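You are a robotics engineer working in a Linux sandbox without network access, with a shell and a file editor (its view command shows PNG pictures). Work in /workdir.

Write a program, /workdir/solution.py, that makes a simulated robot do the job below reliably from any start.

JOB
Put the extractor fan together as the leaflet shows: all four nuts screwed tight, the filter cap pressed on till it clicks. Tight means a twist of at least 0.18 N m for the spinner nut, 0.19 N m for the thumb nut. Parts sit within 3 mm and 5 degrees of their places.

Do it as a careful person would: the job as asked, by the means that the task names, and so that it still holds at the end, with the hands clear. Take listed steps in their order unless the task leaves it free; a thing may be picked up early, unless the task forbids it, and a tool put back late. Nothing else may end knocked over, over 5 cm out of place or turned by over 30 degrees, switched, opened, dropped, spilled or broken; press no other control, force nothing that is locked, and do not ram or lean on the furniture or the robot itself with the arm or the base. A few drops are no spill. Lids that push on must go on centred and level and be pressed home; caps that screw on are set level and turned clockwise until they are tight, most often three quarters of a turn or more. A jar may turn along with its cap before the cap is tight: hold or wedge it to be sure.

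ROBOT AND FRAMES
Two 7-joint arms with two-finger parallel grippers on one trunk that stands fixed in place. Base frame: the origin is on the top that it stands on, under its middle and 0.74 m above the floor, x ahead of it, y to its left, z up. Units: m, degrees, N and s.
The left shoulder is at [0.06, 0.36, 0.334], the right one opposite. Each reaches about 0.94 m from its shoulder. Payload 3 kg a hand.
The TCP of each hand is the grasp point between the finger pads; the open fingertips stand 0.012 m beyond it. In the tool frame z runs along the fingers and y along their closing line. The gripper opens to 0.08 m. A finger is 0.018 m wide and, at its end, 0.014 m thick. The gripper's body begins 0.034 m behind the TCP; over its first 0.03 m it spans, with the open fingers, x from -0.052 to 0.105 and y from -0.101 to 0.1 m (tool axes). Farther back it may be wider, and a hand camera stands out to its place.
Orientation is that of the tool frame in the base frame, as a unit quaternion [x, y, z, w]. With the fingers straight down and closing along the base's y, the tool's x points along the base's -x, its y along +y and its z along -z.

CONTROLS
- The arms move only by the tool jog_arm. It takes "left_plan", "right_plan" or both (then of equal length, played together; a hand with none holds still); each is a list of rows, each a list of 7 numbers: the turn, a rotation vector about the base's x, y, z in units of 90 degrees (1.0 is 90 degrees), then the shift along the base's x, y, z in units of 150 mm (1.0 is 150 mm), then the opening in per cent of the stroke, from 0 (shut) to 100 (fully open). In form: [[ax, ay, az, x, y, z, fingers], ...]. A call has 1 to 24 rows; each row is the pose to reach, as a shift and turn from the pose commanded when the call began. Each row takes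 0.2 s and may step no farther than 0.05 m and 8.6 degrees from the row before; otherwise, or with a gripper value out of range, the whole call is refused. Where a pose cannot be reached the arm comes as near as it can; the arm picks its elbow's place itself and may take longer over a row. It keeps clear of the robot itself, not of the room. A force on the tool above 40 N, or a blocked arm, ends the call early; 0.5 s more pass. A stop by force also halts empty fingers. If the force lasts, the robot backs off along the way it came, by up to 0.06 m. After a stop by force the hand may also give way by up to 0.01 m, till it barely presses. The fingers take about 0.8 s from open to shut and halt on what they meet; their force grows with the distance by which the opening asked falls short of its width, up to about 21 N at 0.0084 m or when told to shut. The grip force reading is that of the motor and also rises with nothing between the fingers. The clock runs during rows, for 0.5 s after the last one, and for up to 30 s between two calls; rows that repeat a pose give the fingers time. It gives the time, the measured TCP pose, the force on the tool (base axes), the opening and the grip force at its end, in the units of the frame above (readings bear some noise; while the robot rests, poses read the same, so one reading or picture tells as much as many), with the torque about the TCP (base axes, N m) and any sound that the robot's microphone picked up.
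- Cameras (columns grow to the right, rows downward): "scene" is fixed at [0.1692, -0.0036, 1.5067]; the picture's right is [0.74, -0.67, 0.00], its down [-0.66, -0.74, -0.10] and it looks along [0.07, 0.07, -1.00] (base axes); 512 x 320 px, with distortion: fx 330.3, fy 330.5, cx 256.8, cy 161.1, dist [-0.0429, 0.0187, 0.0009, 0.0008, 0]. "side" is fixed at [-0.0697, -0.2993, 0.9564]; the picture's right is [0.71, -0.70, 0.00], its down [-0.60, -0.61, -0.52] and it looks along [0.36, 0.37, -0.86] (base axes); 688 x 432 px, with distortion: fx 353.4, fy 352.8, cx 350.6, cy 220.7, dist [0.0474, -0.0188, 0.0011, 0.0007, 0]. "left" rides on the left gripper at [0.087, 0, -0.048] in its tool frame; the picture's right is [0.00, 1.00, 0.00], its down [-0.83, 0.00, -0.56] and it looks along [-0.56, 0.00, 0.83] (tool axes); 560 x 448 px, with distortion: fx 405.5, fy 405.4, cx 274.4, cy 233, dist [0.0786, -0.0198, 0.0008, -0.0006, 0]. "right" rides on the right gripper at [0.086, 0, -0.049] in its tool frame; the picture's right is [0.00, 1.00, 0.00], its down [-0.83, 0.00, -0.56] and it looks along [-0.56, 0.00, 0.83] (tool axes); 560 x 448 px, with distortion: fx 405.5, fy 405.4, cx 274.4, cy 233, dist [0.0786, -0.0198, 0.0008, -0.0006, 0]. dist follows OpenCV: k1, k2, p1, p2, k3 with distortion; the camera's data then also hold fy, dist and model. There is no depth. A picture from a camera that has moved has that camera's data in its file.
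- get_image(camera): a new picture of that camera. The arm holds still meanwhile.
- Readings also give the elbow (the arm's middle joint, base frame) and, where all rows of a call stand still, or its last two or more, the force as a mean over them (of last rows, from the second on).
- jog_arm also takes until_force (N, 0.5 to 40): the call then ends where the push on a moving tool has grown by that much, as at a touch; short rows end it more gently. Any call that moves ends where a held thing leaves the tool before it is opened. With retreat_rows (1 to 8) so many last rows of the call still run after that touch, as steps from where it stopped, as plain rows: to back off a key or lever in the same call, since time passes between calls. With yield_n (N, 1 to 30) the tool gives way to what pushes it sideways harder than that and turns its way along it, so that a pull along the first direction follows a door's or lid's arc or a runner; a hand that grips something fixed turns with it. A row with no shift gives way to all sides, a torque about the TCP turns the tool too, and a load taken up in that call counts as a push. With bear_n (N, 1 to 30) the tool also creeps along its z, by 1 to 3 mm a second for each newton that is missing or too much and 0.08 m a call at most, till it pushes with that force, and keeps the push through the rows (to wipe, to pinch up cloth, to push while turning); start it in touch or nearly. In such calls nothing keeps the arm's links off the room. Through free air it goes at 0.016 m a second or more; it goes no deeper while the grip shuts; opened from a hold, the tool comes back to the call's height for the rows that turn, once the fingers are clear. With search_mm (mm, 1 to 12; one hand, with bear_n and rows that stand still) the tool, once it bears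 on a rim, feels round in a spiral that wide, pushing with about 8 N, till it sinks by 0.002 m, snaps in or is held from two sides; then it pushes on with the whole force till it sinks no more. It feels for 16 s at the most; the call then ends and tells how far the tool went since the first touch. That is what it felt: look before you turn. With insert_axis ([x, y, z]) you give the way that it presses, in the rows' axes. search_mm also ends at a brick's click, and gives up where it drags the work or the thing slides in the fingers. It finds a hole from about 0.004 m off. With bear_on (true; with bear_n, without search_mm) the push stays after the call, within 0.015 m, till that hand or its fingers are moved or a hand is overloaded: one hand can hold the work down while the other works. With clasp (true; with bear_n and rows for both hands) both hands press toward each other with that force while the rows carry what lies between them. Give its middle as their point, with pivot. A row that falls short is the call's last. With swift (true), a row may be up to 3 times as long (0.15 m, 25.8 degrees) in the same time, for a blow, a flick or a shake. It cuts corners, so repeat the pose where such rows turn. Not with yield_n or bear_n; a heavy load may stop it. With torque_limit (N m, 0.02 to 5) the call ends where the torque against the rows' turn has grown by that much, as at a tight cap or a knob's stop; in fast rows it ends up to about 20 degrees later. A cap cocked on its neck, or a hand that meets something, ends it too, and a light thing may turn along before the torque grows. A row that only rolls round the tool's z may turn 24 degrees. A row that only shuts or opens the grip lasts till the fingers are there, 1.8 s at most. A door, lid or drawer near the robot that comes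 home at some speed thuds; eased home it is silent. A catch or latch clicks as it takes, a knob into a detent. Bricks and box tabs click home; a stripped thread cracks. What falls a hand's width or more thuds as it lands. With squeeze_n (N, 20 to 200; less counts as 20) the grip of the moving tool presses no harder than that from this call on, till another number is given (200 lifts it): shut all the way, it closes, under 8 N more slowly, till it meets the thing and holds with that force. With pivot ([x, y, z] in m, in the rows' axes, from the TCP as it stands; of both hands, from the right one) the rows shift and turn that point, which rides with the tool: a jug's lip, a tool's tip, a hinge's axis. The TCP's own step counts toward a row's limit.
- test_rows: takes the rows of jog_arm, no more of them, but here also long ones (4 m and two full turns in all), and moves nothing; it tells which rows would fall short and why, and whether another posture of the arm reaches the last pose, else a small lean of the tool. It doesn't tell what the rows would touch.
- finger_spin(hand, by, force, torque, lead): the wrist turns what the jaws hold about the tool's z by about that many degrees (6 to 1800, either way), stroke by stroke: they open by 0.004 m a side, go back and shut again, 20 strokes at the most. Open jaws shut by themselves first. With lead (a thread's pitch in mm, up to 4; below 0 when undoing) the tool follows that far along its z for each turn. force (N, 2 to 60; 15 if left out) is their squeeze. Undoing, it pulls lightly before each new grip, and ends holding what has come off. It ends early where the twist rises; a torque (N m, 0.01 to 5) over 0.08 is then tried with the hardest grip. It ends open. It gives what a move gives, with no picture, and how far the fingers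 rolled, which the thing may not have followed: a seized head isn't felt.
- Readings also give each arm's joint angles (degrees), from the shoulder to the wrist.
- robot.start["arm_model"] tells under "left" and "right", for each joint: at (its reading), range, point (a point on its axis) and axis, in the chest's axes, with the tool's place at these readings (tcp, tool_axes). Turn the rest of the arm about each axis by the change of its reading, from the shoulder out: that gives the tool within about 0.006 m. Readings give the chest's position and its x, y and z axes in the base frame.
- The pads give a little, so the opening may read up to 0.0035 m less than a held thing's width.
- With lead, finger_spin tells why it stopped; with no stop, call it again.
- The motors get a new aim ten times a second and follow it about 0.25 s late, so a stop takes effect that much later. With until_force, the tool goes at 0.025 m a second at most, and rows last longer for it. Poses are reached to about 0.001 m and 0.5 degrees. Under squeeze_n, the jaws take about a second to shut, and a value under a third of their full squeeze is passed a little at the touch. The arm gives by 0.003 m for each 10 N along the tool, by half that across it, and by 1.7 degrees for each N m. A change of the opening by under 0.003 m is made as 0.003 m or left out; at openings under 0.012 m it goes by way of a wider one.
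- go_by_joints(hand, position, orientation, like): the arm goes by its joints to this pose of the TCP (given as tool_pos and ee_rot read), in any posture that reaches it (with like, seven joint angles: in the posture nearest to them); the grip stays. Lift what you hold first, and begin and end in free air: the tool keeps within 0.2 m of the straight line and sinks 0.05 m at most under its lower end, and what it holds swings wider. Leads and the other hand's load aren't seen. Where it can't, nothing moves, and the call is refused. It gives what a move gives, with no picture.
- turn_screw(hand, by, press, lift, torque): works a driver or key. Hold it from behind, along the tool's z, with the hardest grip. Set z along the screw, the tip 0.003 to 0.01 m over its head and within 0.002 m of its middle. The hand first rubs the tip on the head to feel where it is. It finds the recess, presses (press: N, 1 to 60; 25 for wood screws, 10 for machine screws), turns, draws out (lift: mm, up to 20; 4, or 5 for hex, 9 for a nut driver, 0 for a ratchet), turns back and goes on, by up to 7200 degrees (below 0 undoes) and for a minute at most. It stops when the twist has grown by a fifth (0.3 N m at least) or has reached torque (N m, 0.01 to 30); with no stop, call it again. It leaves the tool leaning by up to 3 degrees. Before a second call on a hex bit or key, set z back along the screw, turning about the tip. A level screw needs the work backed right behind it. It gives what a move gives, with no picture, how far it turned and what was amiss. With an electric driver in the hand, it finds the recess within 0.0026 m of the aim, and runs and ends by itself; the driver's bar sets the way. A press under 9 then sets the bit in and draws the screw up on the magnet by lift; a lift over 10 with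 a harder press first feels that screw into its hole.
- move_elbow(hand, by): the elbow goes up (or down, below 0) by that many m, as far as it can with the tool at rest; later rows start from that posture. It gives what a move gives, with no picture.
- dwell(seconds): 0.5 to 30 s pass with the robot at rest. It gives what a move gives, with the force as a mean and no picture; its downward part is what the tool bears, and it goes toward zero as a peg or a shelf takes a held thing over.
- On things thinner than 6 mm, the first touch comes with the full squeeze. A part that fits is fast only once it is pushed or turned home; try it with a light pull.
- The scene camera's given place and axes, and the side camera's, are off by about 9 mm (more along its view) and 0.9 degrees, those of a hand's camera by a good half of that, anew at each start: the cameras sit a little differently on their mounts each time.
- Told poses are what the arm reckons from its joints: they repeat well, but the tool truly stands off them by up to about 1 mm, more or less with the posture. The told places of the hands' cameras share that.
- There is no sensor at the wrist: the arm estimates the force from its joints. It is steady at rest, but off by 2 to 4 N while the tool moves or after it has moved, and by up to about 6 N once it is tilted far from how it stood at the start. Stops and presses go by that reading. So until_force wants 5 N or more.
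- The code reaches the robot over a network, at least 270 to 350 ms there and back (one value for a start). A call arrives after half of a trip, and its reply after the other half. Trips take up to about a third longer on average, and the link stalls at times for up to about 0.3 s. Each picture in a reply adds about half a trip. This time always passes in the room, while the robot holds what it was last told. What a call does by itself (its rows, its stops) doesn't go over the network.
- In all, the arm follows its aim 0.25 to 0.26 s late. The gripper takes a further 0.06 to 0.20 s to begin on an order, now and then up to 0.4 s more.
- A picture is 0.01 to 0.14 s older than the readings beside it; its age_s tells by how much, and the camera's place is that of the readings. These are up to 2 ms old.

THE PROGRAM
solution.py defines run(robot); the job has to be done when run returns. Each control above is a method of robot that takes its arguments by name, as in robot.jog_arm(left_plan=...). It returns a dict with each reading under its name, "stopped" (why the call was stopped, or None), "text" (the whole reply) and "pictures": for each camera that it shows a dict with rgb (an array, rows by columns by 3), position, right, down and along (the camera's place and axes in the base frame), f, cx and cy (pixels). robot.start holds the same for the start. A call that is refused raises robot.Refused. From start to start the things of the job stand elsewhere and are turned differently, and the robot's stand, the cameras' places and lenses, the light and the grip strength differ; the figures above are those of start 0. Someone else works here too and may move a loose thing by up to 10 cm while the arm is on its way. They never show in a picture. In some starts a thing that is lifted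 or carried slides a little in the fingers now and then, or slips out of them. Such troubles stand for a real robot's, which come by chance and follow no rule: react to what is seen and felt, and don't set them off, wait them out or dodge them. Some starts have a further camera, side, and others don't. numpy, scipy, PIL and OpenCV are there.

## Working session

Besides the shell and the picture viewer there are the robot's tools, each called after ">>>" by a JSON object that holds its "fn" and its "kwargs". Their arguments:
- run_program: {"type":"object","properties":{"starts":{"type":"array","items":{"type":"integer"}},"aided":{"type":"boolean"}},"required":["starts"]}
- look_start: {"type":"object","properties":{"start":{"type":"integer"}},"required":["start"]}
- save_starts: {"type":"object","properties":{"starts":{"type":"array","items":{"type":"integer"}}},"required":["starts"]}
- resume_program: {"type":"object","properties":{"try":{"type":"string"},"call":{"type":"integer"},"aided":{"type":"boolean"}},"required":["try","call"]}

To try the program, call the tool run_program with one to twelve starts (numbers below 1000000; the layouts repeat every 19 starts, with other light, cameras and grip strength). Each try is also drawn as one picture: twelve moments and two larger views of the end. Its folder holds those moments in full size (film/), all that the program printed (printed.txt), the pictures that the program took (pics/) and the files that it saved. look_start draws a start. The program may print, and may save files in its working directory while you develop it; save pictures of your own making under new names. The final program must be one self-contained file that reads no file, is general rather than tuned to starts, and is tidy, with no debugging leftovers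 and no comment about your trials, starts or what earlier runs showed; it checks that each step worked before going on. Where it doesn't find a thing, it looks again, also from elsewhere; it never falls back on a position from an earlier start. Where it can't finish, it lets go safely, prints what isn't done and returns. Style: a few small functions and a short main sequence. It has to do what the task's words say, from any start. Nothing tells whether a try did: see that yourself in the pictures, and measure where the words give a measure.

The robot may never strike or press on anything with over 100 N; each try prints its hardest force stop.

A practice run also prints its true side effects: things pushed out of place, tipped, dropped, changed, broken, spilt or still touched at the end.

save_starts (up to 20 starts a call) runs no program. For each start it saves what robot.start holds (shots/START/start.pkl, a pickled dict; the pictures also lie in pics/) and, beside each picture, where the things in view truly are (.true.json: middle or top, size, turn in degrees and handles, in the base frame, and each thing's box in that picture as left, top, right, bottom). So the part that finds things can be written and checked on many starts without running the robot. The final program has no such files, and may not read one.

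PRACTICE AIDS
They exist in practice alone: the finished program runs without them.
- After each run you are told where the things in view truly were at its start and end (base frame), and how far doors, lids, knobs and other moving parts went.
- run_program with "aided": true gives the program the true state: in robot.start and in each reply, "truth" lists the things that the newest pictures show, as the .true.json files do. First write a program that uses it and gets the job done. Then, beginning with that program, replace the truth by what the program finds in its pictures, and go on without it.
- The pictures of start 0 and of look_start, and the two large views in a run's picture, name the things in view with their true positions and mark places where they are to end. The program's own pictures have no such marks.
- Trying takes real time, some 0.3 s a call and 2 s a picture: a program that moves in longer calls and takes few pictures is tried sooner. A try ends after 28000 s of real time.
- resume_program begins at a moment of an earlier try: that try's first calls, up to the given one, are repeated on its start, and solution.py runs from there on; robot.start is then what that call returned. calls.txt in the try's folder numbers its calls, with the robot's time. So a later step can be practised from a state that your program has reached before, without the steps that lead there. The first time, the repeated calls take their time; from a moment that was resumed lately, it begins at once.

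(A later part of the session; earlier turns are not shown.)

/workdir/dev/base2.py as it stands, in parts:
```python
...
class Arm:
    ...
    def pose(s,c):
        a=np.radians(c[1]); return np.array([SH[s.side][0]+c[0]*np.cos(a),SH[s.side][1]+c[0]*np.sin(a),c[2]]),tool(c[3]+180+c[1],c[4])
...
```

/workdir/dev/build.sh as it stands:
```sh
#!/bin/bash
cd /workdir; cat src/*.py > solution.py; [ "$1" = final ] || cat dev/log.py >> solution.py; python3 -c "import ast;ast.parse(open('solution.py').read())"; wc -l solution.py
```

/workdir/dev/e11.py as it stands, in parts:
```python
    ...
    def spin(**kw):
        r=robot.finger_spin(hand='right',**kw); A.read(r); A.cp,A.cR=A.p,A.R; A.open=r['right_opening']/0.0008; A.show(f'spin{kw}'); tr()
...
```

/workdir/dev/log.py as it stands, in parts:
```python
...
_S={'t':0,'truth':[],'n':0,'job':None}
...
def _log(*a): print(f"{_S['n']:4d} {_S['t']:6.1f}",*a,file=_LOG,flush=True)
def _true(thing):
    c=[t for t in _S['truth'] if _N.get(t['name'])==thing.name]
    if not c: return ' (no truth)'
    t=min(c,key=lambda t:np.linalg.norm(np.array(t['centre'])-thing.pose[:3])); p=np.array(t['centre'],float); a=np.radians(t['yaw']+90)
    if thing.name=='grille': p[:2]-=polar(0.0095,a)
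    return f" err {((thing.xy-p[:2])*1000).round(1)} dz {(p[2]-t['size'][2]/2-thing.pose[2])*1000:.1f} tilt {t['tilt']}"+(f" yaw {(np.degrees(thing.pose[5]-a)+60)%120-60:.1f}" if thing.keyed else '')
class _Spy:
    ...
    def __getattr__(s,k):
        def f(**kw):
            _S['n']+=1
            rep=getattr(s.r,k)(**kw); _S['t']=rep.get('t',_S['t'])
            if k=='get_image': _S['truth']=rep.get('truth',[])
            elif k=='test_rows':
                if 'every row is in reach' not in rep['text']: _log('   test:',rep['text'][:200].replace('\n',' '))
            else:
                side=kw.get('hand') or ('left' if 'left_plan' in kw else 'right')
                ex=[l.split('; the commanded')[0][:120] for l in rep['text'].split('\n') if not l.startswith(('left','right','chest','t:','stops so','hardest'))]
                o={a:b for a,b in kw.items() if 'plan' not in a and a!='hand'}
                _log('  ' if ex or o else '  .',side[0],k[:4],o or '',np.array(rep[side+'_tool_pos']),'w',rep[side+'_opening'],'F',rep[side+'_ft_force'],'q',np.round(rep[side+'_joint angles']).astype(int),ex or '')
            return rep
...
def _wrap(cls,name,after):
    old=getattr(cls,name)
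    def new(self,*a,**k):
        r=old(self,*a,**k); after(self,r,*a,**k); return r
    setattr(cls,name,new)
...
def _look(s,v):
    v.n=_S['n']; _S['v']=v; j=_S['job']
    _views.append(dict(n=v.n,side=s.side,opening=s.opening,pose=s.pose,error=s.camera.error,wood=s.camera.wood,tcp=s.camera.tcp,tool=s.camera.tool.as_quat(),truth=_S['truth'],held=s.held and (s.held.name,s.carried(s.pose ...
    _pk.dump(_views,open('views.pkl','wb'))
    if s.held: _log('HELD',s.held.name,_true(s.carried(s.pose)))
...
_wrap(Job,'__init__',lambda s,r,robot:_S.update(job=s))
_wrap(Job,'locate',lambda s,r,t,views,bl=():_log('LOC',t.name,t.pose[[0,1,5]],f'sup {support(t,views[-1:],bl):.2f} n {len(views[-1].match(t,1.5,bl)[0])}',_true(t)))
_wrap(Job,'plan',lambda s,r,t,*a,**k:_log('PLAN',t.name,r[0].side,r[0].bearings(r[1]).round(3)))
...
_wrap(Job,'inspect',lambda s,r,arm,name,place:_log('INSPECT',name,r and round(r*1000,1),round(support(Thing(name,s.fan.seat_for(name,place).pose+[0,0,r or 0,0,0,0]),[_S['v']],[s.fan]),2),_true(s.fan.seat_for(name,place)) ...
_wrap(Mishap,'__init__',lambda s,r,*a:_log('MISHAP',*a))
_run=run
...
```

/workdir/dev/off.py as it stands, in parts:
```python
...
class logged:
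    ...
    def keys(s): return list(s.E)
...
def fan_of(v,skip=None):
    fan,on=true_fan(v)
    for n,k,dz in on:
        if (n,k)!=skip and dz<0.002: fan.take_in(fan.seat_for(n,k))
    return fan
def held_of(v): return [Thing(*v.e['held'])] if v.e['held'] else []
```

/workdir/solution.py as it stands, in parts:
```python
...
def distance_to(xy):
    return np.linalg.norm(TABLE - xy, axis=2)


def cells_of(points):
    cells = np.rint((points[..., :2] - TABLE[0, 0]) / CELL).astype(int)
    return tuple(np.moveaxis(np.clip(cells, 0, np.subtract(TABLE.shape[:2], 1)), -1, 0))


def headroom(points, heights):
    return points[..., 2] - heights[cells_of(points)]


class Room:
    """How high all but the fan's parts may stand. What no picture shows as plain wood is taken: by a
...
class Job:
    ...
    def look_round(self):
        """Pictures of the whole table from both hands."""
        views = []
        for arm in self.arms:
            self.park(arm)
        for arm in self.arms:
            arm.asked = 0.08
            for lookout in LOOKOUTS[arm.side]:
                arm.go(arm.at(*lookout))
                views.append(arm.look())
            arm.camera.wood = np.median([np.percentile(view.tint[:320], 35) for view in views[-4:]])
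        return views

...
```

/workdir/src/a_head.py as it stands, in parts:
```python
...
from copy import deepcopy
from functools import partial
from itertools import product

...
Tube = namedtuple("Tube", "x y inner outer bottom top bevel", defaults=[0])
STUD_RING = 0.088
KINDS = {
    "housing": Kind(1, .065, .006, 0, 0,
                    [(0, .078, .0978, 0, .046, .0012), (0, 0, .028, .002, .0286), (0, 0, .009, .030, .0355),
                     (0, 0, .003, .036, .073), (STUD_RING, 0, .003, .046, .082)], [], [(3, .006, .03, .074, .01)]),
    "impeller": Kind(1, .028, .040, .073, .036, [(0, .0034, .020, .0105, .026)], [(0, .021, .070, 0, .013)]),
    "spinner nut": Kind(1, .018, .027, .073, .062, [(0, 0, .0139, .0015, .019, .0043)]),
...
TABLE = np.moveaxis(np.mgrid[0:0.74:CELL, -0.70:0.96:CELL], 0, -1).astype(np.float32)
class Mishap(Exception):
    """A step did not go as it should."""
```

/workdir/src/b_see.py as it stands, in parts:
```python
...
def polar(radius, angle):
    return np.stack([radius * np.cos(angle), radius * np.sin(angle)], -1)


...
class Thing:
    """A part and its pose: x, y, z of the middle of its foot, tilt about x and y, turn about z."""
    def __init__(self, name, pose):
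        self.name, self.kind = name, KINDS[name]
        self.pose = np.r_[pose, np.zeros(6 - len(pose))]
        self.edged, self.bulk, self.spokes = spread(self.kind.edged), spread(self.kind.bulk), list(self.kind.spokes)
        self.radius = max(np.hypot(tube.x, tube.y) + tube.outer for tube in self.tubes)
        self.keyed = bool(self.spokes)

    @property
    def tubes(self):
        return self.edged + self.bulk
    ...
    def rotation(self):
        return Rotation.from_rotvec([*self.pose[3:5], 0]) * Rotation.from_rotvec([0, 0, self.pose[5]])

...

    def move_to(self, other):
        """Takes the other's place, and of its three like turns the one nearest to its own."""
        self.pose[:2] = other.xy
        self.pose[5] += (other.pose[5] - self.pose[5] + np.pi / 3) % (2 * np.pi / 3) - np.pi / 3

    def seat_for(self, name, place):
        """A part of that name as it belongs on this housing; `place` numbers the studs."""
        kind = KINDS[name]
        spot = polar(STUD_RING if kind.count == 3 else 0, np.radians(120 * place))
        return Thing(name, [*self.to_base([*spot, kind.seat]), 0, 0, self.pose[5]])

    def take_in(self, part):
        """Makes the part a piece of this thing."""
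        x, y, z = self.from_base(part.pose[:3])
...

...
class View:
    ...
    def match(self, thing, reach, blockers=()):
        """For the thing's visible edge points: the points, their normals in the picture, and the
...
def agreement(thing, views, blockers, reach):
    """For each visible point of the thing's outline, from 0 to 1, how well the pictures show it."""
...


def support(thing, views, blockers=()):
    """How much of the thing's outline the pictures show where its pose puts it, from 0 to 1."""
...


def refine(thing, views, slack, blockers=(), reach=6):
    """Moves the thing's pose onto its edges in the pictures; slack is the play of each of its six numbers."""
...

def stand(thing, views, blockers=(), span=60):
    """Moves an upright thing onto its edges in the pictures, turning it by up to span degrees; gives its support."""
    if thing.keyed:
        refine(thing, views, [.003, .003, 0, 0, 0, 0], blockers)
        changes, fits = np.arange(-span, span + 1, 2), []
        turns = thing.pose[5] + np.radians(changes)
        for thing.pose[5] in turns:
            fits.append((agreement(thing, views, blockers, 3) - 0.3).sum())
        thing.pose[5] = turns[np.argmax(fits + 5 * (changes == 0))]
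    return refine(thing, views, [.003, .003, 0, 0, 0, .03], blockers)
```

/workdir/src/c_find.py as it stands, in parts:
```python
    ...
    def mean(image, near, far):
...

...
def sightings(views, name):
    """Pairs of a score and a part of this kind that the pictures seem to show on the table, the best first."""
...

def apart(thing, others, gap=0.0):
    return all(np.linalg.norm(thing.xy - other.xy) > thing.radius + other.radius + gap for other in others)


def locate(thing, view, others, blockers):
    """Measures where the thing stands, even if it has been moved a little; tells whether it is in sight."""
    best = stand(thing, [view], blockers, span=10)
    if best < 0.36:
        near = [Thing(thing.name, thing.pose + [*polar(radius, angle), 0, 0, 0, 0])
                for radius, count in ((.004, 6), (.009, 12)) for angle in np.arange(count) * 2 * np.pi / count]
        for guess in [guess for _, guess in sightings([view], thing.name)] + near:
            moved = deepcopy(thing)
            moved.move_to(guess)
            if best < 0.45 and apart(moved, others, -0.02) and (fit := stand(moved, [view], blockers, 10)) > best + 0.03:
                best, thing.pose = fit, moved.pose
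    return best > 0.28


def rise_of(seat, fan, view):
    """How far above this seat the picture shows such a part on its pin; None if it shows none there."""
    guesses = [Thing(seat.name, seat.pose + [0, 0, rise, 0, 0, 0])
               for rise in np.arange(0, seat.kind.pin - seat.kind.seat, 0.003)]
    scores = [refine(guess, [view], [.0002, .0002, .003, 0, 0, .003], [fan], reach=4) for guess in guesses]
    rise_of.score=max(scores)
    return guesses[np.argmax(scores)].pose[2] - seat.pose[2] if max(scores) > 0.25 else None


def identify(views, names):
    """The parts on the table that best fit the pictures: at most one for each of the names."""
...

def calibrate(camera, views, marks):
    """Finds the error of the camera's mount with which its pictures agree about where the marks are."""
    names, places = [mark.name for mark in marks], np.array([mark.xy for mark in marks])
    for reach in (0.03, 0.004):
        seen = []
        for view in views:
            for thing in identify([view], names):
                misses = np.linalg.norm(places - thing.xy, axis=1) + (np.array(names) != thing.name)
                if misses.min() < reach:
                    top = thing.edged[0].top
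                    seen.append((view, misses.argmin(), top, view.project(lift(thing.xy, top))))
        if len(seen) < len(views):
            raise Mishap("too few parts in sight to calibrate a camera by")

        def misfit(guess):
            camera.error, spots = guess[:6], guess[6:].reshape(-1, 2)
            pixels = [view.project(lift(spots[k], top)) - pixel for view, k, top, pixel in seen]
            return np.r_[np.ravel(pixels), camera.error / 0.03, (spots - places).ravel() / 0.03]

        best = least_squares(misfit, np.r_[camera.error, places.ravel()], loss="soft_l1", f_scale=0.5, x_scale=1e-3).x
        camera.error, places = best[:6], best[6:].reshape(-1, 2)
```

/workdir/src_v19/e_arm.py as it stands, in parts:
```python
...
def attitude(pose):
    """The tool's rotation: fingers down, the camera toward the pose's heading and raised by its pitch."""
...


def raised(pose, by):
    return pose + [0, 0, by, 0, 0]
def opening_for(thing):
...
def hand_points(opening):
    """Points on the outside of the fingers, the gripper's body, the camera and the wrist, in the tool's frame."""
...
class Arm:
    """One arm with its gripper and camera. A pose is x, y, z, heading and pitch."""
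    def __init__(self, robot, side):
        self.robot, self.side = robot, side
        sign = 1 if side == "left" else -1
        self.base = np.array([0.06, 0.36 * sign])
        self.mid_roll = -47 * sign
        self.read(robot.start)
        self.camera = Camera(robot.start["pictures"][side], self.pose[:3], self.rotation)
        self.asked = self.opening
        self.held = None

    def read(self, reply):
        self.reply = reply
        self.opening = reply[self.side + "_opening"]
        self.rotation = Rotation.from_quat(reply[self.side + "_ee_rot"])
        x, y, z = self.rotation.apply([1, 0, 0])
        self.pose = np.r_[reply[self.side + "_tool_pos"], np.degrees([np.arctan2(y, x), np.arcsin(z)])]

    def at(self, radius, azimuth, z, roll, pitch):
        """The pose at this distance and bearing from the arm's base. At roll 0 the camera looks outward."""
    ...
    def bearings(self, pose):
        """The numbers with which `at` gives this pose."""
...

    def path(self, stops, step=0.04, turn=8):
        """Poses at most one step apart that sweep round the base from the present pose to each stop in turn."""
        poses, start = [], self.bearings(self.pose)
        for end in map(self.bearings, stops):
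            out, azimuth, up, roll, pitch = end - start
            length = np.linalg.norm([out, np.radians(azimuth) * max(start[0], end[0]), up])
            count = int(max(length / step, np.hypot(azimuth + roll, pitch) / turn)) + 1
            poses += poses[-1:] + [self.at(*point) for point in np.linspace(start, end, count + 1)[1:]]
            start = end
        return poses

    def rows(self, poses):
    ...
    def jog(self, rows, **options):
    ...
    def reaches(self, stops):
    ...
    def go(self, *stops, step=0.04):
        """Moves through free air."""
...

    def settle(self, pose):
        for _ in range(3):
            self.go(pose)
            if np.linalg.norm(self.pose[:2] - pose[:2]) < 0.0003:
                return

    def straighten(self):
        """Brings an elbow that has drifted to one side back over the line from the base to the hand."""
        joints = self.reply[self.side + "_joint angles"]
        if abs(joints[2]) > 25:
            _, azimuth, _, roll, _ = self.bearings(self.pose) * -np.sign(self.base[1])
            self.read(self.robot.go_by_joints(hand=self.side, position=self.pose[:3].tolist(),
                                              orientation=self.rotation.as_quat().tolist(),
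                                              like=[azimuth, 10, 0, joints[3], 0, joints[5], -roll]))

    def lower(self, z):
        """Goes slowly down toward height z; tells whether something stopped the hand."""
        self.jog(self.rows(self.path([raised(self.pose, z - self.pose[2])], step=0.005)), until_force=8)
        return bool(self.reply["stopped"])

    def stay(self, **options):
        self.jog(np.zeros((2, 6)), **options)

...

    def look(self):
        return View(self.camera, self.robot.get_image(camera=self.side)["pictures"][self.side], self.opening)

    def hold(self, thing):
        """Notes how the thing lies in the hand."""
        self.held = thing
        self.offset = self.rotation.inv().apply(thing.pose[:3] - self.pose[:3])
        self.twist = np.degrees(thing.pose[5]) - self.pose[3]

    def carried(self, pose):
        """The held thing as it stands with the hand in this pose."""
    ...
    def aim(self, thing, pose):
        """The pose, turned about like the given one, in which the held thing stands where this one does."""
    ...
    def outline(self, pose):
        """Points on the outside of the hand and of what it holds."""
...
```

```bash
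cd /workdir; python - <<'EOF'
p='src/b_see.py'; s=open(p).read()
a=s.index('def stand')
s=s[:a]+'''def stand(thing, views, blockers=()):
    """Moves and turns an upright thing onto its edges in the pictures; gives its support there."""
    if thing.keyed:
        refine(thing, views, [.003, .003, 0, 0, 0, 0], blockers)
        changes, fits = np.arange(-60, 60, 2), []
        turns = thing.pose[5] + np.radians(changes)
        for thing.pose[5] in turns:
            fits.append((agreement(thing, views, blockers, 3) - 0.3).sum())
        thing.pose[5] = turns[np.argmax(fits + 5 * (changes == 0))]
    return refine(thing, views, [.003, .003, 0, 0, 0, .03], blockers)
'''
open(p,'w').write(s)
p='src/c_find.py'; s=open(p).read()
s=s.replace(', blockers, span=10)',', blockers)').replace('blockers, 10))','blockers))')
open(p,'w').write(s)
EOF
cat > dev/t18.py <<'EOF'
exec(open('/workdir/dev/off.py').read())
import time,re
rng=np.random.default_rng(0); S=[]
for s in sys.argv[1:]:
    V=logged(f'runs/{s}'); L=open(f'runs/{s}/log.txt').read()
    ns=[int(m) for m in re.findall(r'^ *(\d+) +[\d.]+ HELD',L,re.M)]
    for a,b in zip(ns,ns[1:]):
        if b-a!=2: continue
        vb=V[b]; fan=fan_of(vb); true=deepcopy(fan); name=vb.e['held'][0]
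        k=int(np.argmin([np.linalg.norm(true.seat_for(name,k).xy-vb.tcp[:2]) for k in range(3)]))
        fan.pose+=[*rng.normal(0,.001,2),0,0,0,np.radians(rng.uniform(-3,3))]; t0=time.time()
        locate(fan,vb,[],held_of(vb)); sup=support(fan,[vb],held_of(vb)); S.append(sup)
        e=(fan.seat_for(name,k).xy-true.seat_for(name,k).xy)*1000; y=np.degrees(fan.pose[5]-true.pose[5])
        if np.linalg.norm(e)>2.2 or abs(y)>1.1 or sup<.42: print(s,b,name,f'yaw {y:.1f} sup {sup:.2f}',e.round(1),f'{time.time()-t0:.1f}s',flush=True)
    for n in re.findall(r'^ *(\d+) +[\d.]+ SURVEY',L,re.M)[1:]:
        K=[k for k in V.keys() if k<=int(n)][-8:]; vs=[V[k] for k in K]; v=[v for v in vs if any(t['name']=='fan housing' for t in v.e['truth'])][0]
        fan=fan_of(v); true=deepcopy(fan); t0=time.time(); h=identify(vs,['housing'])[0]; fan.pose[:2]=h.xy; fan.pose[5]+=.1; sup=stand(fan,vs)
        print(s,n,'survey',len(fan.tubes),f'{sup:.2f}',((fan.xy-true.xy)*1000).round(1),f'{np.degrees(fan.pose[5]-true.pose[5]):.1f} {time.time()-t0:.0f}s')
print(np.percentile(S,[0,10,50]))
EOF
python dev/t18.py 019_start4{2,3,6,9} > tmp/o1 & python dev/t18.py 019_start4{4,5,7,8} > tmp/o2; wait; cat tmp/o1 tmp/o2
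```

```text
019_start42 235 sleeve yaw -0.6 sup 0.48 [-1.1  2.1] 0.4s
019_start42 352 grille yaw 0.4 sup 0.38 [-0.5  1. ] 0.5s
019_start42 384 thumb nut yaw 0.5 sup 0.45 [-1.   2.4] 1.0s
019_start42 502 thumb nut yaw 0.8 sup 0.41 [-0.5  0.7] 1.1s
019_start42 660 thumb nut yaw 0.9 sup 0.41 [-0.3  0.6] 1.1s
019_start42 288 survey 13 0.63 [-0.5  0.9] 0.3 10s
019_start42 326 survey 13 0.62 [-0.4  0.9] 0.3 11s
019_start42 476 survey 23 0.59 [-0.5  1.1] 0.2 14s
019_start42 535 survey 23 0.60 [-0.5  1.1] 0.1 14s
019_start42 575 survey 23 0.61 [-0.4  1.2] 0.1 15s
019_start42 634 survey 23 0.60 [-0.5  1.1] 0.1 15s
019_start43 123 impeller yaw 0.1 sup 0.56 [ 1.2 -2. ] 0.3s
019_start43 150 spinner nut yaw 20.6 sup 0.51 [ 0.5 -0.2] 0.4s
019_start43 201 sleeve yaw -0.3 sup 0.66 [-0.1  2.7] 0.4s
019_start43 282 grille yaw 0.1 sup 0.40 [ 0.5 -0.4] 0.5s
019_start43 440 thumb nut yaw 0.1 sup 0.45 [ 2.  -1.6] 1.1s
019_start43 403 survey 23 0.67 [ 0.8 -1.8] -0.1 14s
019_start43 511 survey 27 0.63 [ 1.  -1.4] -0.3 15s
019_start43 535 survey 27 0.67 [ 1.1 -1.5] -0.3 16s
019_start43 559 survey 27 0.66 [ 0.9 -1.4] -0.3 15s
019_start43 583 survey 27 0.64 [ 0.9 -1.6] -0.3 16s
019_start46 131 survey 9 0.67 [-0.8 -0. ] 0.0 9s
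019_start46 161 survey 9 0.66 [-0.8 -0.1] 0.0 11s
019_start46 191 survey 9 0.65 [-0.9 -0. ] -0.1 10s
019_start46 221 survey 9 0.66 [-1. -0.] 0.0 11s
019_start49 146 spinner nut yaw -0.2 sup 0.36 [-1.2  1. ] 0.5s
019_start49 222 sleeve yaw 1.0 sup 0.52 [-1.3 -2.1] 0.5s
019_start49 248 survey 12 0.56 [-1.3  0.4] 0.4 11s
019_start49 274 survey 12 0.56 [-1.2  0.6] 0.4 11s
019_start49 300 survey 12 0.55 [-1.3  0.6] 0.4 10s
019_start49 326 survey 12 0.57 [-1.2  0.7] 0.4 10s
[0.3643 0.4054 0.4807]
019_start44 147 impeller yaw -61.0 sup 0.41 [1.3 0.6] 0.3s
019_start44 302 grille yaw 0.1 sup 0.40 [-0.8  1.1] 0.6s
019_start44 74 survey 7 0.66 [-0.4  0.4] 0.4 9s
019_start44 508 survey 27 0.56 [0.7 1.3] -0.0 15s
019_start44 533 survey 27 0.57 [0.7 1.2] -0.0 15s
019_start44 558 survey 27 0.57 [0.7 1.2] -0.0 15s
019_start44 583 survey 27 0.57 [0.6 1.4] -0.0 15s
019_start45 122 spinner nut yaw 2.5 sup 0.49 [-1.4 -0.7] 0.4s
019_start45 336 survey 22 0.59 [-0.2  0.5] 0.3 12s
019_start45 371 survey 22 0.58 [-0.1  0.7] 0.3 12s
019_start45 518 survey 27 0.59 [-0.   0.2] 0.2 13s
019_start47 405 survey 23 0.63 [0.2 0.7] -0.4 13s
019_start47 518 survey 27 0.59 [0.7 0.2] 0.4 14s
019_start47 544 survey 27 0.61 [0.7 0.1] 0.4 14s
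019_start47 570 survey 27 0.61 [0.9 0.2] 0.4 15s
019_start47 596 survey 27 0.60 [0.8 0.2] 0.4 15s
019_start48 93 survey 7 0.72 [1.2 0.9] 0.2 11s
019_start48 445 survey 24 0.70 [1.3 0.6] 0.4 13s
019_start48 471 survey 24 0.70 [1.3 0.7] 0.4 14s
019_start48 497 survey 24 0.70 [1.2 0.6] 0.5 13s
019_start48 523 survey 24 0.70 [1.2 0.6] 0.5 13s
[0.4035 0.4596 0.5637]
```

```bash
cd /workdir; python - <<'EOF'
p='src/b_see.py'; s=open(p).read()
a=s.index('def stand')
s=s[:a]+'''def stand(thing, views, blockers=(), turning=True):
    """Moves and turns an upright thing onto its edges in the pictures; gives its support there."""
    fit = refine(thing, views, [.003, .003, 0, 0, 0, 0], blockers)
    if thing.keyed and turning:
        changes, fits = np.arange(-60, 60, 2), []
        turns = thing.pose[5] + np.radians(changes)
        for thing.pose[5] in turns:
            fits.append((agreement(thing, views, blockers, 3) - 0.3).sum())
        thing.pose[5] = turns[np.argmax(fits + 5 * (changes == 0))]
        fit = refine(thing, views, [.003, .003, 0, 0, 0, .03], blockers)
    return fit
'''
s=s.replace('''    def move_to(self, other):
        """Takes the other's place, and of its three like turns the one nearest to its own."""
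        self.pose[:2] = other.xy
        self.pose[5] += (other.pose[5] - self.pose[5] + np.pi / 3) % (2 * np.pi / 3) - np.pi / 3

''','')
open(p,'w').write(s)
p='src/c_find.py'; s=open(p).read()
a=s.index('def locate'); b=s.index('def calibrate')
s=s[:a]+'''def identify(views, names, known=()):
    """The parts on the table, other than the known ones, that best fit the pictures: at most one for each name."""
    pairs = [pair for name in dict.fromkeys(names) for pair in sightings(views, name)]
    wanted, things = list(names), []
    for score, thing in sorted(pairs, key=lambda pair: -pair[0]):
        if score > 0.25 and thing.name in wanted and apart(thing, [*known, *things]):
            wanted.remove(thing.name)
            things.append(thing)
    return things


def locate(thing, view, others, blockers, turning=True):
    """Measures where the thing stands, even if it has been moved a little; tells whether it is in sight."""
    best = stand(thing, [view], blockers, turning)
    if best < 0.35:
        near = [thing.xy + polar(radius, angle) for radius, count in ((.004, 6), (.009, 12))
                for angle in np.arange(count) * 2 * np.pi / count]
        for xy in [guess.xy for _, guess in sightings([view], thing.name)] + near:
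            moved = deepcopy(thing)
            moved.pose[:2] = xy
            fit = stand(moved, [view], blockers, turning) if best < 0.45 and apart(moved, others) else 0
            if fit > best + 0.03:
                best, thing.pose = fit, moved.pose
    return best > 0.28


def rise_of(seat, fan, view):
    """How far above this seat the picture shows such a part on its pin; None if it shows none there."""
    guesses = [Thing(seat.name, seat.pose + [0, 0, rise, 0, 0, 0])
               for rise in np.arange(0, seat.kind.pin - seat.kind.seat, 0.003)]
    scores = [refine(guess, [view], [.0002, .0002, .003, 0, 0, .003], [fan], reach=4) for guess in guesses]
    enough = 0.42 if seat.name == "cap" else 0.2  # the filter's collar passes for the cap's lower edge
    return guesses[np.argmax(scores)].pose[2] - seat.pose[2] if max(scores) > enough else None


'''+s[b:]
s=s.replace('''def apart(thing, others, gap=0.0):
    return all(np.linalg.norm(thing.xy - other.xy) > thing.radius + other.radius + gap for other in others)''','''def apart(thing, others):
    return all(np.linalg.norm(thing.xy - other.xy) > thing.radius + other.radius - 0.02 for other in others)''')
open(p,'w').write(s)

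p='src/e_arm.py'; s=open(p).read()
a=s.index('    def settle'); b=s.index('    def straighten')
s=s[:a]+s[b:]
a=s.index('    def stay'); b=s.index('    def look')
s=s[:a]+'''    def bear(self, force, **options):
        self.jog(np.zeros((2 if options else 10, 6)), bear_n=force, **options)

    def grip(self, opening):
        self.asked = opening
        self.jog(np.zeros((1, 6)))

'''+s[b:]
s=s.replace('''        self.reply = reply
''','''        self.reply = reply
        self.heard_click |= "snap" in reply.get("text", "")
''').replace('''        self.mid_roll = -47 * sign
''','''        self.mid_roll = -47 * sign
        self.heard_click = False
''')
open(p,'w').write(s)
EOF
cat > src/f_job.py <<'EOF'


# ---------------------------------------------------------------- the job

# Where each arm looks at the table from, as (distance, bearing, height, roll, pitch); it waits at the last.
LOOKOUTS = {"left": [(.48, 15, .42, 0, 25), (.50, -22, .42, 0, 25), (.38, -35, .45, 0, 34), (.38, 20, .45, 65, 15),
                     (.34, 22, .48, 0, 34)],
            "right": [(.42, 55, .45, 0, 34), (.52, 42, .42, 0, 25), (.48, 15, .42, 0, 25), (.36, -5, .48, 0, 34)]}
THREAD, LEAD, TORQUE = 0.006, 1.0, 0.22


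class Job:
    """What is known of the table, and the moves that are made on it."""

    def __init__(self, robot):
        self.robot = robot
        self.arms = [Arm(robot, side) for side in LOOKOUTS]
        self.wanted = [name for name, kind in KINDS.items() for _ in range(kind.count) if name != "housing"]
        self.fan, self.loose, self.room, self.bench = None, [], None, None

    def things(self, but=None):
        """All parts that stand on the table."""
        away = [but] + [arm.held for arm in self.arms]
        return [thing for thing in [self.fan, *self.loose] if thing not in away]

    def next_seat(self):
        return self.fan.seat_for(self.wanted[0], self.wanted.count(self.wanted[0]))

    # ---- looking

    def look_round(self):
        """Pictures of the whole table from both hands."""
        views = []
        for arm in self.arms:
            self.park(arm)
        for arm in self.arms:
            arm.asked, own = 0.08, []
            for lookout in LOOKOUTS[arm.side]:
                arm.go(arm.at(*lookout))
                own.append(arm.look())
            arm.camera.wood = np.median([np.percentile(view.tint[:320], 35) for view in own])
            views += own
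        return views

    def calibrate_cameras(self, views):
        """Turns each hand round over some small parts to learn how its camera sits."""
        marks = identify(views, [name for name in self.wanted if "nut" in name or name in ("impeller", "sleeve")])
        in_sight = sum(np.exp(-((distance_to(mark.xy) - 0.06) / 0.04) ** 2) for mark in marks)
        shared = np.all([arm.zone(0.34, 0.60) for arm in self.arms], axis=0) & (TABLE[..., 0] < 0.43)
        spot = TABLE.reshape(-1, 2)[np.argmax(in_sight * shared + shared)]
        for arm in self.arms:
            radius, azimuth, *_ = arm.bearings(np.r_[spot, 0, 0, 0])
            own = [view for view in views if view.camera is arm.camera]
            arm.go(arm.at(radius, azimuth, 0.25, arm.mid_roll - 135, 0))
            for roll in range(-135, 136, 54):
                arm.go(arm.at(radius, azimuth, 0.135, arm.mid_roll + roll, 0))
                arm.straighten()
                own.append(arm.look())
            self.park(arm)
            calibrate(arm.camera, own, marks)

    def survey(self):
        """Finds the fan, the parts that are still to go on it and all that is in the way."""
        views = self.look_round()
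        if not self.room:
            self.calibrate_cameras(views)
        housings = identify(views, ["housing"])
        if not housings:
            raise Mishap("the housing is not in sight")
        self.fan = self.fan or housings[0]
        self.fan.pose[:2] = housings[0].xy
        stand(self.fan, views)
        self.loose = identify(views, self.wanted, [self.fan])
        self.room = Room(views, self.things())

    def inspect(self, arm):
        """How far above its seat the hand's camera shows the next part on its pin; None if it is not there."""
        view, seat, whole = arm.look(), self.next_seat(), deepcopy(self.fan)
        whole.take_in(seat)
        locate(whole, view, [], [], seat.at_studs)
        self.fan.pose = whole.pose
        return rise_of(self.next_seat(), self.fan, view)

    # ---- moving

    def park(self, arm):
        waiting = arm.at(*LOOKOUTS[arm.side][-1])
        if np.linalg.norm(arm.pose[:3] - waiting[:3]) > 0.02:
            above = raised(arm.pose, max(0.30 - arm.pose[2], 0))
            by_the_wall = self.room and above[1] > self.room.wall - 0.2
            arm.go(above, arm.swung(above, 20 if by_the_wall else 0), waiting)
            arm.straighten()

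    def make_way(self, arm):
        for other in self.arms:
            if other is not arm:
                self.park(other)

    def travel(self, arm, goal):
        """Moves the hand up, across and down to the goal, over all that is in the way and clear of the wall."""
        self.make_way(arm)
        heights = self.room.heights(self.things(), 0.008)
        for swing in (0, 20, 40):
            stops = [arm.pose, arm.swung(arm.pose, swing), arm.swung(goal, swing), goal]
            points = np.array([arm.outline(raised(pose, -pose[2])) for pose in arm.path(stops, step=0.01, turn=4)])
            if points[..., 1].max() < self.room.wall - 0.005:
                level = 0.025 - headroom(points, heights).min()
                stops = [raised(stop, max(level - stop[2], 0)) for stop in stops]
                return arm.go(*(stops if swing else stops[::3]), goal, step=0.025 if arm.held else 0.04)
        raise Mishap("the wall is in the way")

    def plan(self, thing, arms, pitches=(0, 15, 25, 35, 45, -15), headings=range(0, 360, 10)):
        """The best arm and pose in which a hand stands at the thing's grip, clear of all else; None if there is none."""
        maps = [self.room.heights(self.things(), margin, thing) for margin in (0.006, 0.016, 0.03)]
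        hand, options = hand_points(opening_for(thing)), []
        for arm, pitch, heading in product(arms, pitches, headings):
            pose = np.r_[thing.xy, thing.pose[2] + thing.kind.grip + 0.003 * (pitch != 0), heading, pitch]
            radius, _, _, roll, _ = arm.bearings(pose)
            wrist = radius + 0.207 * np.sin(np.radians(pitch)) * np.cos(np.radians(roll))
            points = pose[:3] + attitude(pose).apply(hand)
            near = [np.mean(headroom(points, heights) < 0.0015) for heights in maps]
            if (near[0] == 0 and points[:, 1].max() < self.room.wall - 0.015 and 0.29 < wrist < 0.79
                    and abs(roll - arm.mid_roll) < 130 and (pitch <= 0 or abs(roll) < 55)):
                strain = pitch / 15 + 5 * (pitch < 0) + abs(roll - arm.mid_roll) / 300 + 8 * max(abs(wrist - 0.53) - 0.17, 0)
                options.append((10 * sum(near) + strain + 0.2 * (arm.pose[2] > 0.4), arm, pose))
        options.sort(key=lambda option: option[0])
        for _, arm, pose in options[:4] + options[4::3]:
            self.make_way(arm)
            if arm.reaches([raised(pose, 0.1), pose]):
                return arm, pose
        return None

    # ---- handling loose parts

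    def approach(self, thing):
        """Brings an open hand just over the thing and measures its place; follows it if it has been moved."""
        for _ in range(4):
            arm, pose = need(self.plan(thing, self.arms), f"no hand gets at the {thing.name}")
            arm.asked, others = opening_for(thing), self.things(but=thing)
            self.travel(arm, raised(pose, 0.10))
            for lower in (0.04, 0.02):
                need(locate(thing, arm.look(), others, others), f"the {thing.name} is not where it was")
                if np.linalg.norm(thing.xy - pose[:2]) > 0.008:
                    break
                pose[:2] = thing.xy
                arm.go(raised(pose, lower))
            else:
                return arm, pose
        raise Mishap(f"the {thing.name} does not keep its place")

    def take(self, thing):
        """Grips the thing and lifts it a little; gives the arm that holds it."""
        arm, pose = self.approach(thing)
        arm.lower(pose)
        need(arm.pose[2] < pose[2] + 0.003, f"the fingers met something above the {thing.name}")
        arm.grip(0)
        if not -0.005 < arm.opening - thing.kind.width < 0.003:
            arm.grip(opening_for(thing))
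            raise Mishap(f"the fingers did not close on the {thing.name}")
        arm.hold(thing)
        arm.go(raised(pose, 0.025), step=0.01)
        return arm

    def put_down(self, arm, spots=None):
        """Stands the held thing on the first of these spots that the hand gets at, or on any free one."""
        for spot in spots or self.free_spots(arm):
            there = Thing(arm.held.name, spot)
            if way := self.plan(there, [arm], pitches=[round(arm.pose[4] / 5) * 5]):
                pose = arm.aim(there, way[1])
                self.travel(arm, raised(pose, 0.02))
                arm.lower(raised(pose, -0.002))
                if arm.pose[2] < pose[2] + 0.007:
                    arm.held.pose[[0, 1, 5]] = arm.carried(arm.pose).pose[[0, 1, 5]]
                    return arm.let_go(arm.held)
        raise Mishap(f"there is no room to put the {arm.held.name} down")

    def free_spots(self, arm):
        """Places for the held thing where an upright hand can take it again, away from the fan, the best first."""
        radius = arm.held.radius
        space = self.room.space(self.things()) - radius
        good = (space > 0.015) & (distance_to(self.bench) > self.fan.radius + max(radius + 0.025, 0.07))
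        good &= arm.zone(0.33 - arm.pose[4] / 300, 0.72) & np.any([one.zone(0.33, 0.72) for one in self.arms], axis=0)
        cost = distance_to(arm.pose[:2]) - 5 * np.minimum(space, 0.06) - 4 * np.minimum(self.room.space([]), 0.13)
        return TABLE[good][np.argsort(cost[good])][::200][:20]

    def set_up(self, _again):
        """Clears a place that both hands reach all round, and stands the housing there."""
        good = np.all([arm.zone(0.41, 0.66) for arm in self.arms], axis=0)
        good &= (self.room.space([]) > 0.13) & (self.room.heights([], 0.2) < 0.115)
        need(good.any(), "there is no room to work in")
        near = [distance_to(part.xy) - self.fan.radius - max(part.radius + 0.015, 0.06) for part in self.loose]
        cost = np.sum(np.less(near, 0.004), axis=0) - ndimage.distance_transform_edt(good) / 100
        self.bench = TABLE[good][np.argmin(cost[good])].astype(float)
        for part, gap in zip(self.loose, near):
            if gap[cells_of(self.bench)] < 0:
                self.put_down(self.take(part))
        if np.linalg.norm(self.fan.xy - self.bench) > 0.01:
            self.put_down(self.take(self.fan), [self.bench])

    # ---- putting parts on the fan

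    def fetch(self, name):
        """Takes a loose part of that name in an upright hand, and gives that arm."""
        for part in sorted(self.loose, key=lambda one: np.linalg.norm(one.xy - self.fan.xy)):
            if part.name == name and self.plan(part, self.arms):
                arm = self.take(part)
                if abs(arm.pose[4]) < 5:
                    return arm
                self.put_down(arm)
                return self.fetch(name)
        raise Mishap(f"no {name} is in sight and in reach")

    def over_seat(self, arm):
        """Brings the hand over the next seat and measures the fan from there; gives the hand's pose."""
        for _ in range(4):
            seat = self.next_seat()
            keyed = seat.keyed and arm.held
            headings = np.degrees(seat.pose[5]) - arm.twist + [0, 120, 240] if keyed else range(0, 360, 10)
            _, pose = need(self.plan(seat, [arm], [0], headings), f"the hand does not get at the {seat.name}'s place")
            self.travel(arm, raised(pose, seat.travel + 0.035))
            blockers = [arm.carried(arm.pose)] if arm.held else []
            need(locate(self.fan, arm.look(), [], blockers, seat.at_studs), "the fan is not where it was")
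            if np.linalg.norm(self.next_seat().xy - pose[:2]) < 0.008:
                return pose
        raise Mishap("the fan does not keep its place")

    def slip_on(self, arm):
        """Lowers the held part over its pin till it rests, feeling for the pin if it stands on the tip."""
        pose, seat = self.over_seat(arm), self.next_seat()
        pose, rise = arm.aim(seat, pose), THREAD * ("nut" in seat.name)
        arm.go(raised(pose, seat.travel + 0.008))
        allowed = 0.0025
        for _ in range(3):
            need(arm.lower(raised(pose, rise - 0.006), steer=allowed == 0.0025), f"the {seat.name} found nothing to rest on")
            if arm.pose[2] < pose[2] + rise + allowed:
                self.loose.remove(arm.held)
                return arm.let_go(seat)
            arm.bear(7, search_mm=4)
            allowed = min((seat.travel - rise) * 0.6, 0.008)
        raise Mishap(f"the {seat.name} does not go on")

    def screw(self, arm, rise):
        """Turns the nut back a little, in case it is tight already, then down till the torque is reached."""
        seat = self.next_seat()
        radius, azimuth, *_ = arm.bearings(np.r_[seat.xy, 0, 0, 0])
        pose = arm.at(radius, azimuth, seat.pose[2] + np.clip(rise, 0, THREAD) + seat.kind.grip - 0.001, arm.mid_roll, 0)
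        arm.asked = opening_for(seat)
        arm.go(raised(pose, 0.04), raised(pose, 0.015))
        arm.lower(pose)
        arm.grip(0)
        arm.go(arm.pose + [0, 0, 0, 40, 0])
        tight = any("rose to the torque" in arm.spin(degrees) for degrees in (1700, 800, 300))
        arm.let_go(seat)
        need(tight, f"the {seat.name} does not get tight")

    def press(self, arm):
        """Presses on the middle of the cap with the shut fingers."""
        seat = self.next_seat()
        pose = np.r_[seat.xy, seat.pose[2] + 0.022, arm.pose[3], 0]
        arm.grip(0)
        arm.go(raised(pose, 0.025))
        arm.lower(pose)
        arm.bear(28)
        arm.let_go(seat)
        need(any(one.heard_click for one in self.arms), "the cap does not click")

    def fit(self, again):
        """Puts the next part in its place on the fan and makes it fast. An earlier attempt may have got part way."""
        name, rise = self.wanted[0], None
        if again:
            arm = min(self.arms, key=lambda one: abs(np.linalg.norm(one.base - self.next_seat().xy) - 0.5))
            self.over_seat(arm)
            rise = self.inspect(arm)
        if rise is None:
            arm = self.fetch(name)
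            self.slip_on(arm)
            rise = self.inspect(arm)
        if rise is not None and "nut" in name:
            self.screw(arm, rise)
            rise = self.inspect(arm)
        if rise is not None and name == "cap":
            self.press(arm)
            rise = self.inspect(arm)
        need(rise is not None and rise < 0.003, f"the {name} is not seen in its place")
        self.fan.take_in(self.next_seat())
        self.wanted.pop(0)

    def free_hands(self):
        """Puts down whatever a hand holds, and parks the arms."""
        for arm in self.arms:
            if arm.held:
                arm.go(raised(arm.pose, 0.05))
                self.put_down(arm)
        for arm in self.arms:
            self.park(arm)


def attempt(job, step):
    """Does the step; after a mishap it frees the hands, looks at the table afresh and tries again."""
    for count in range(6):
        try:
            if count or not job.room:
                job.free_hands()
                job.survey()
            return step(count > 0)
        except (Mishap, job.robot.Refused) as trouble:
            print("Mishap:", trouble)
    raise Mishap("too many mishaps in one step")


def run(robot):
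    job = Job(robot)
    try:
        attempt(job, job.set_up)
        while job.wanted:
            attempt(job, job.fit)
        print("The fan is put together.")
    except Mishap:
        print("Giving up. Not done:", ", ".join(job.wanted))
    with suppress(Mishap, robot.Refused):
        job.free_hands()
EOF
python - <<'EOF'
p='/workdir/src/f_job.py'; s=open(p).read()
s=s.replace('''        views = []
        for arm in self.arms:
            self.park(arm)
        for arm in self.arms:
            arm.asked, own''','''        views = []
        for arm in self.arms:
            arm.asked, own''')
s=s.replace('''        allowed = 0.0025
        for _ in range(3):
            need(arm.lower(raised(pose, rise - 0.006), steer=allowed == 0.0025), f"the {seat.name} found nothing to rest on")
            if arm.pose[2] < pose[2] + rise + allowed:
                self.loose.remove(arm.held)
                return arm.let_go(seat)
            arm.bear(7, search_mm=4)
            allowed = min((seat.travel - rise) * 0.6, 0.008)
''','''        allowed = 0.0025
        for _ in range(3):
            need(arm.lower(raised(pose, rise - 0.006)), f"the {seat.name} found nothing to rest on")
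            if arm.pose[2] < pose[2] + rise + allowed:
                self.loose.remove(arm.held)
                return arm.let_go(seat)
            arm.bear(7, search_mm=4)
            pose[:2], allowed = arm.pose[:2], min((seat.travel - rise) * 0.6, 0.008)
''')
open(p,'w').write(s)
p='/workdir/src/e_arm.py'; s=open(p).read()
a=s.index('    def lower'); b=s.index('    def bear(')
s=s[:a]+'''    def lower(self, pose):
        """Goes slowly down toward the pose; tells whether something stopped the hand."""
        above = raised(pose, self.pose[2] - pose[2] - 0.002)
        self.jog(self.rows(self.path([above, pose], step=0.005)), until_force=8)
        return bool(self.reply["stopped"])

'''+s[b:]
s=s.replace('''    def look(self):''','''    def spin(self, degrees):
        """Screws down the nut between the fingers by so much at most; tells why it stopped."""
        self.read(self.robot.finger_spin(hand=self.side, by=degrees, lead=LEAD, torque=TORQUE))
        return self.reply["stopped"] or ""

    def let_go(self, thing):
        self.held = None
        self.grip(opening_for(thing))
        self.go(raised(self.pose, 0.07))
        self.straighten()

    def look(self):''')
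s=s.replace('''        """Notes how the thing lies in the hand."""
        self.held = thing
        self.offset = self.rotation.inv().apply(thing.pose[:3] - self.pose[:3])
''','''        """Notes how the thing lies in the hand; the fingers have pushed it to the middle between them."""
        self.held = thing
        self.offset = self.rotation.inv().apply(thing.pose[:3] - self.pose[:3]) * [1, 0, 1]
''')
s=s.replace('''    def path(self''','''    def swung(self, pose, degrees):
        """The pose, swung round the arm's base to the right."""
        return self.at(*self.bearings(pose) - [0, degrees, 0, 0, 0])

    def zone(self, near, far):
        """A table map of the places that lie so far from the arm's base."""
        return np.abs(distance_to(self.base) - (near + far) / 2) < (far - near) / 2

    def path(self''')
open(p,'w').write(s)
p='/workdir/src/a_head.py'; s=open(p).read()
s=s.replace('from functools import partial\n','').replace('STUD_RING = 0.088\n','STUD_RING, THREAD = 0.088, 0.006\nLEAD, TORQUE = 1.0, 0.22\n')
s+='''

def need(result, trouble):
    if not result:
        raise Mishap(trouble)
    return result
'''
open(p,'w').write(s)
p='/workdir/src/f_job.py'; s=open(p).read()
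s=s.replace('THREAD, LEAD, TORQUE = 0.006, 1.0, 0.22\n','')
open(p,'w').write(s)
p='/workdir/src/b_see.py'; s=open(p).read()
s=s.replace('''        self.keyed = bool(self.spokes)
''','''        self.keyed = bool(self.spokes)
        self.at_studs = self.keyed or self.kind.count == 3
        self.travel = self.kind.pin - self.kind.seat
''')
open(p,'w').write(s)
p='/workdir/src/c_find.py'; s=open(p).read()
s=s.replace('np.arange(0, seat.kind.pin - seat.kind.seat, 0.003)','np.arange(0, seat.travel, 0.003)')
open(p,'w').write(s)

p='/workdir/dev/log.py'; s=open(p).read()
a=s.index("_wrap(Job,'locate'"); b=s.index("_wrap(Mishap")
s=s[:a]+'''_locate=locate
def locate(t,view,others,bl,turning=True):
    r=_locate(t,view,others,bl,turning); _log('LOC',t.name,t.pose[[0,1,5]],f'sup {support(t,[view],bl):.2f} n {len(view.match(t,1.5,bl)[0])}',_true(t)); return r
_wrap(Job,'plan',lambda s,r,t,*a,**k:_log('PLAN',t.name,r and (r[0].side,r[0].bearings(r[1]).round(3))))
_wrap(Job,'survey',lambda s,r:_log('SURVEY',[(t.name,t.xy.round(3).tolist()) for t in s.things()],'wall',s.room.wall,[a.camera.error for a in s.arms]))
_wrap(Job,'set_up',lambda s,r,again:_log('SETUP',s.bench))
_wrap(Job,'fit',lambda s,r,again:_log('DONE',len(s.wanted),'left'))
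_wrap(Job,'inspect',lambda s,r,arm:_log('INSPECT',s.wanted[0],r and round(r*1000,1),round(support(Thing(s.wanted[0],s.next_seat().pose+[0,0,r or 0,0,0,0]),[_S['v']],[s.fan]),2),_true(s.next_seat())))
'''+s[b:]
s=s.replace("fan=j.fan and (j.fan.pose.copy(),[tuple(t) for t in j.fan.tubes])","fan=j.fan and j.fan.pose.copy(),wanted=list(j.wanted),bench=j.bench")
s=s.replace("o={a:b for a,b in kw.items() if 'plan' not in a and a!='hand'}","o={a:b for a,b in kw.items() if 'plan' not in a and a not in ('hand','position','orientation','like')}")
s=s.replace("'stops so','hardest')","'stops so','hardest','head pan')")
open(p,'w').write(s)
EOF
bash dev/build.sh; python -m pyflakes solution.py 2>/dev/null | head; cat dev/sum.sh; grep -n "def path" -A12 src/e_arm.py
```

```text
988 solution.py
#!/bin/bash
# one line per run: time, parts done, mishaps
for d in /workdir/runs/$1_*; do echo "$(basename $d) done $(grep -c ' DONE' $d/log.txt) search $(grep -c search_mm $d/log.txt) $(grep END $d/log.txt | cut -c5-)"; grep MISHAP $d/log.txt | cut -c1-110 | sed 's/MISHAP//' | uniq -f2 | head -${2:-6}; grep -E '^[A-Za-z.<]*Error' $d/log.txt; done
70:    def path(self, stops, step=0.04, turn=8):
71-        """Poses at most one step apart that sweep round the base from the present pose to each stop in turn."""
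72-        poses, start = [], self.bearings(self.pose)
73-        for end in map(self.bearings, stops):
74-            out, azimuth, up, roll, pitch = end - start
75-            length = np.linalg.norm([out, np.radians(azimuth) * max(start[0], end[0]), up])
76-            count = int(max(length / step, np.hypot(azimuth + roll, pitch) / turn)) + 1
77-            poses += poses[-1:] + [self.at(*point) for point in np.linspace(start, end, count + 1)[1:]]
78-            start = end
79-        return poses
80-
81-    def rows(self, poses):
82-        return [np.r_[(attitude(pose) * self.rotation.inv()).as_rotvec() / (np.pi / 2),
```

```bash
cd /workdir; python - <<'EOF'
p='/workdir/src/f_job.py'; s=open(p).read()
a=s.index('    def fetch'); b=s.index('    def over_seat')
s=s[:a]+'''    def fetch(self, name):
        """Takes a loose part of that name in an upright hand, and gives that arm."""
        parts = sorted(self.loose, key=lambda part: np.linalg.norm(part.xy - self.fan.xy))
        part = next((part for part in parts if part.name == name and self.plan(part, self.arms)), None)
        for _ in range(3):
            arm = self.take(need(part, f"no {name} is in sight and in reach"))
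            if abs(arm.pose[4]) < 5:
                return arm
            self.put_down(arm)
        raise Mishap(f"no upright hand gets at the {name}")

'''+s[b:]
s=s.replace('''        arm.bear(28)
''','''        arm.bear(28)
        arm.go(raised(pose, 0.015))
''')
open(p,'w').write(s)
EOF
bash dev/build.sh
```

```text
989 solution.py
```

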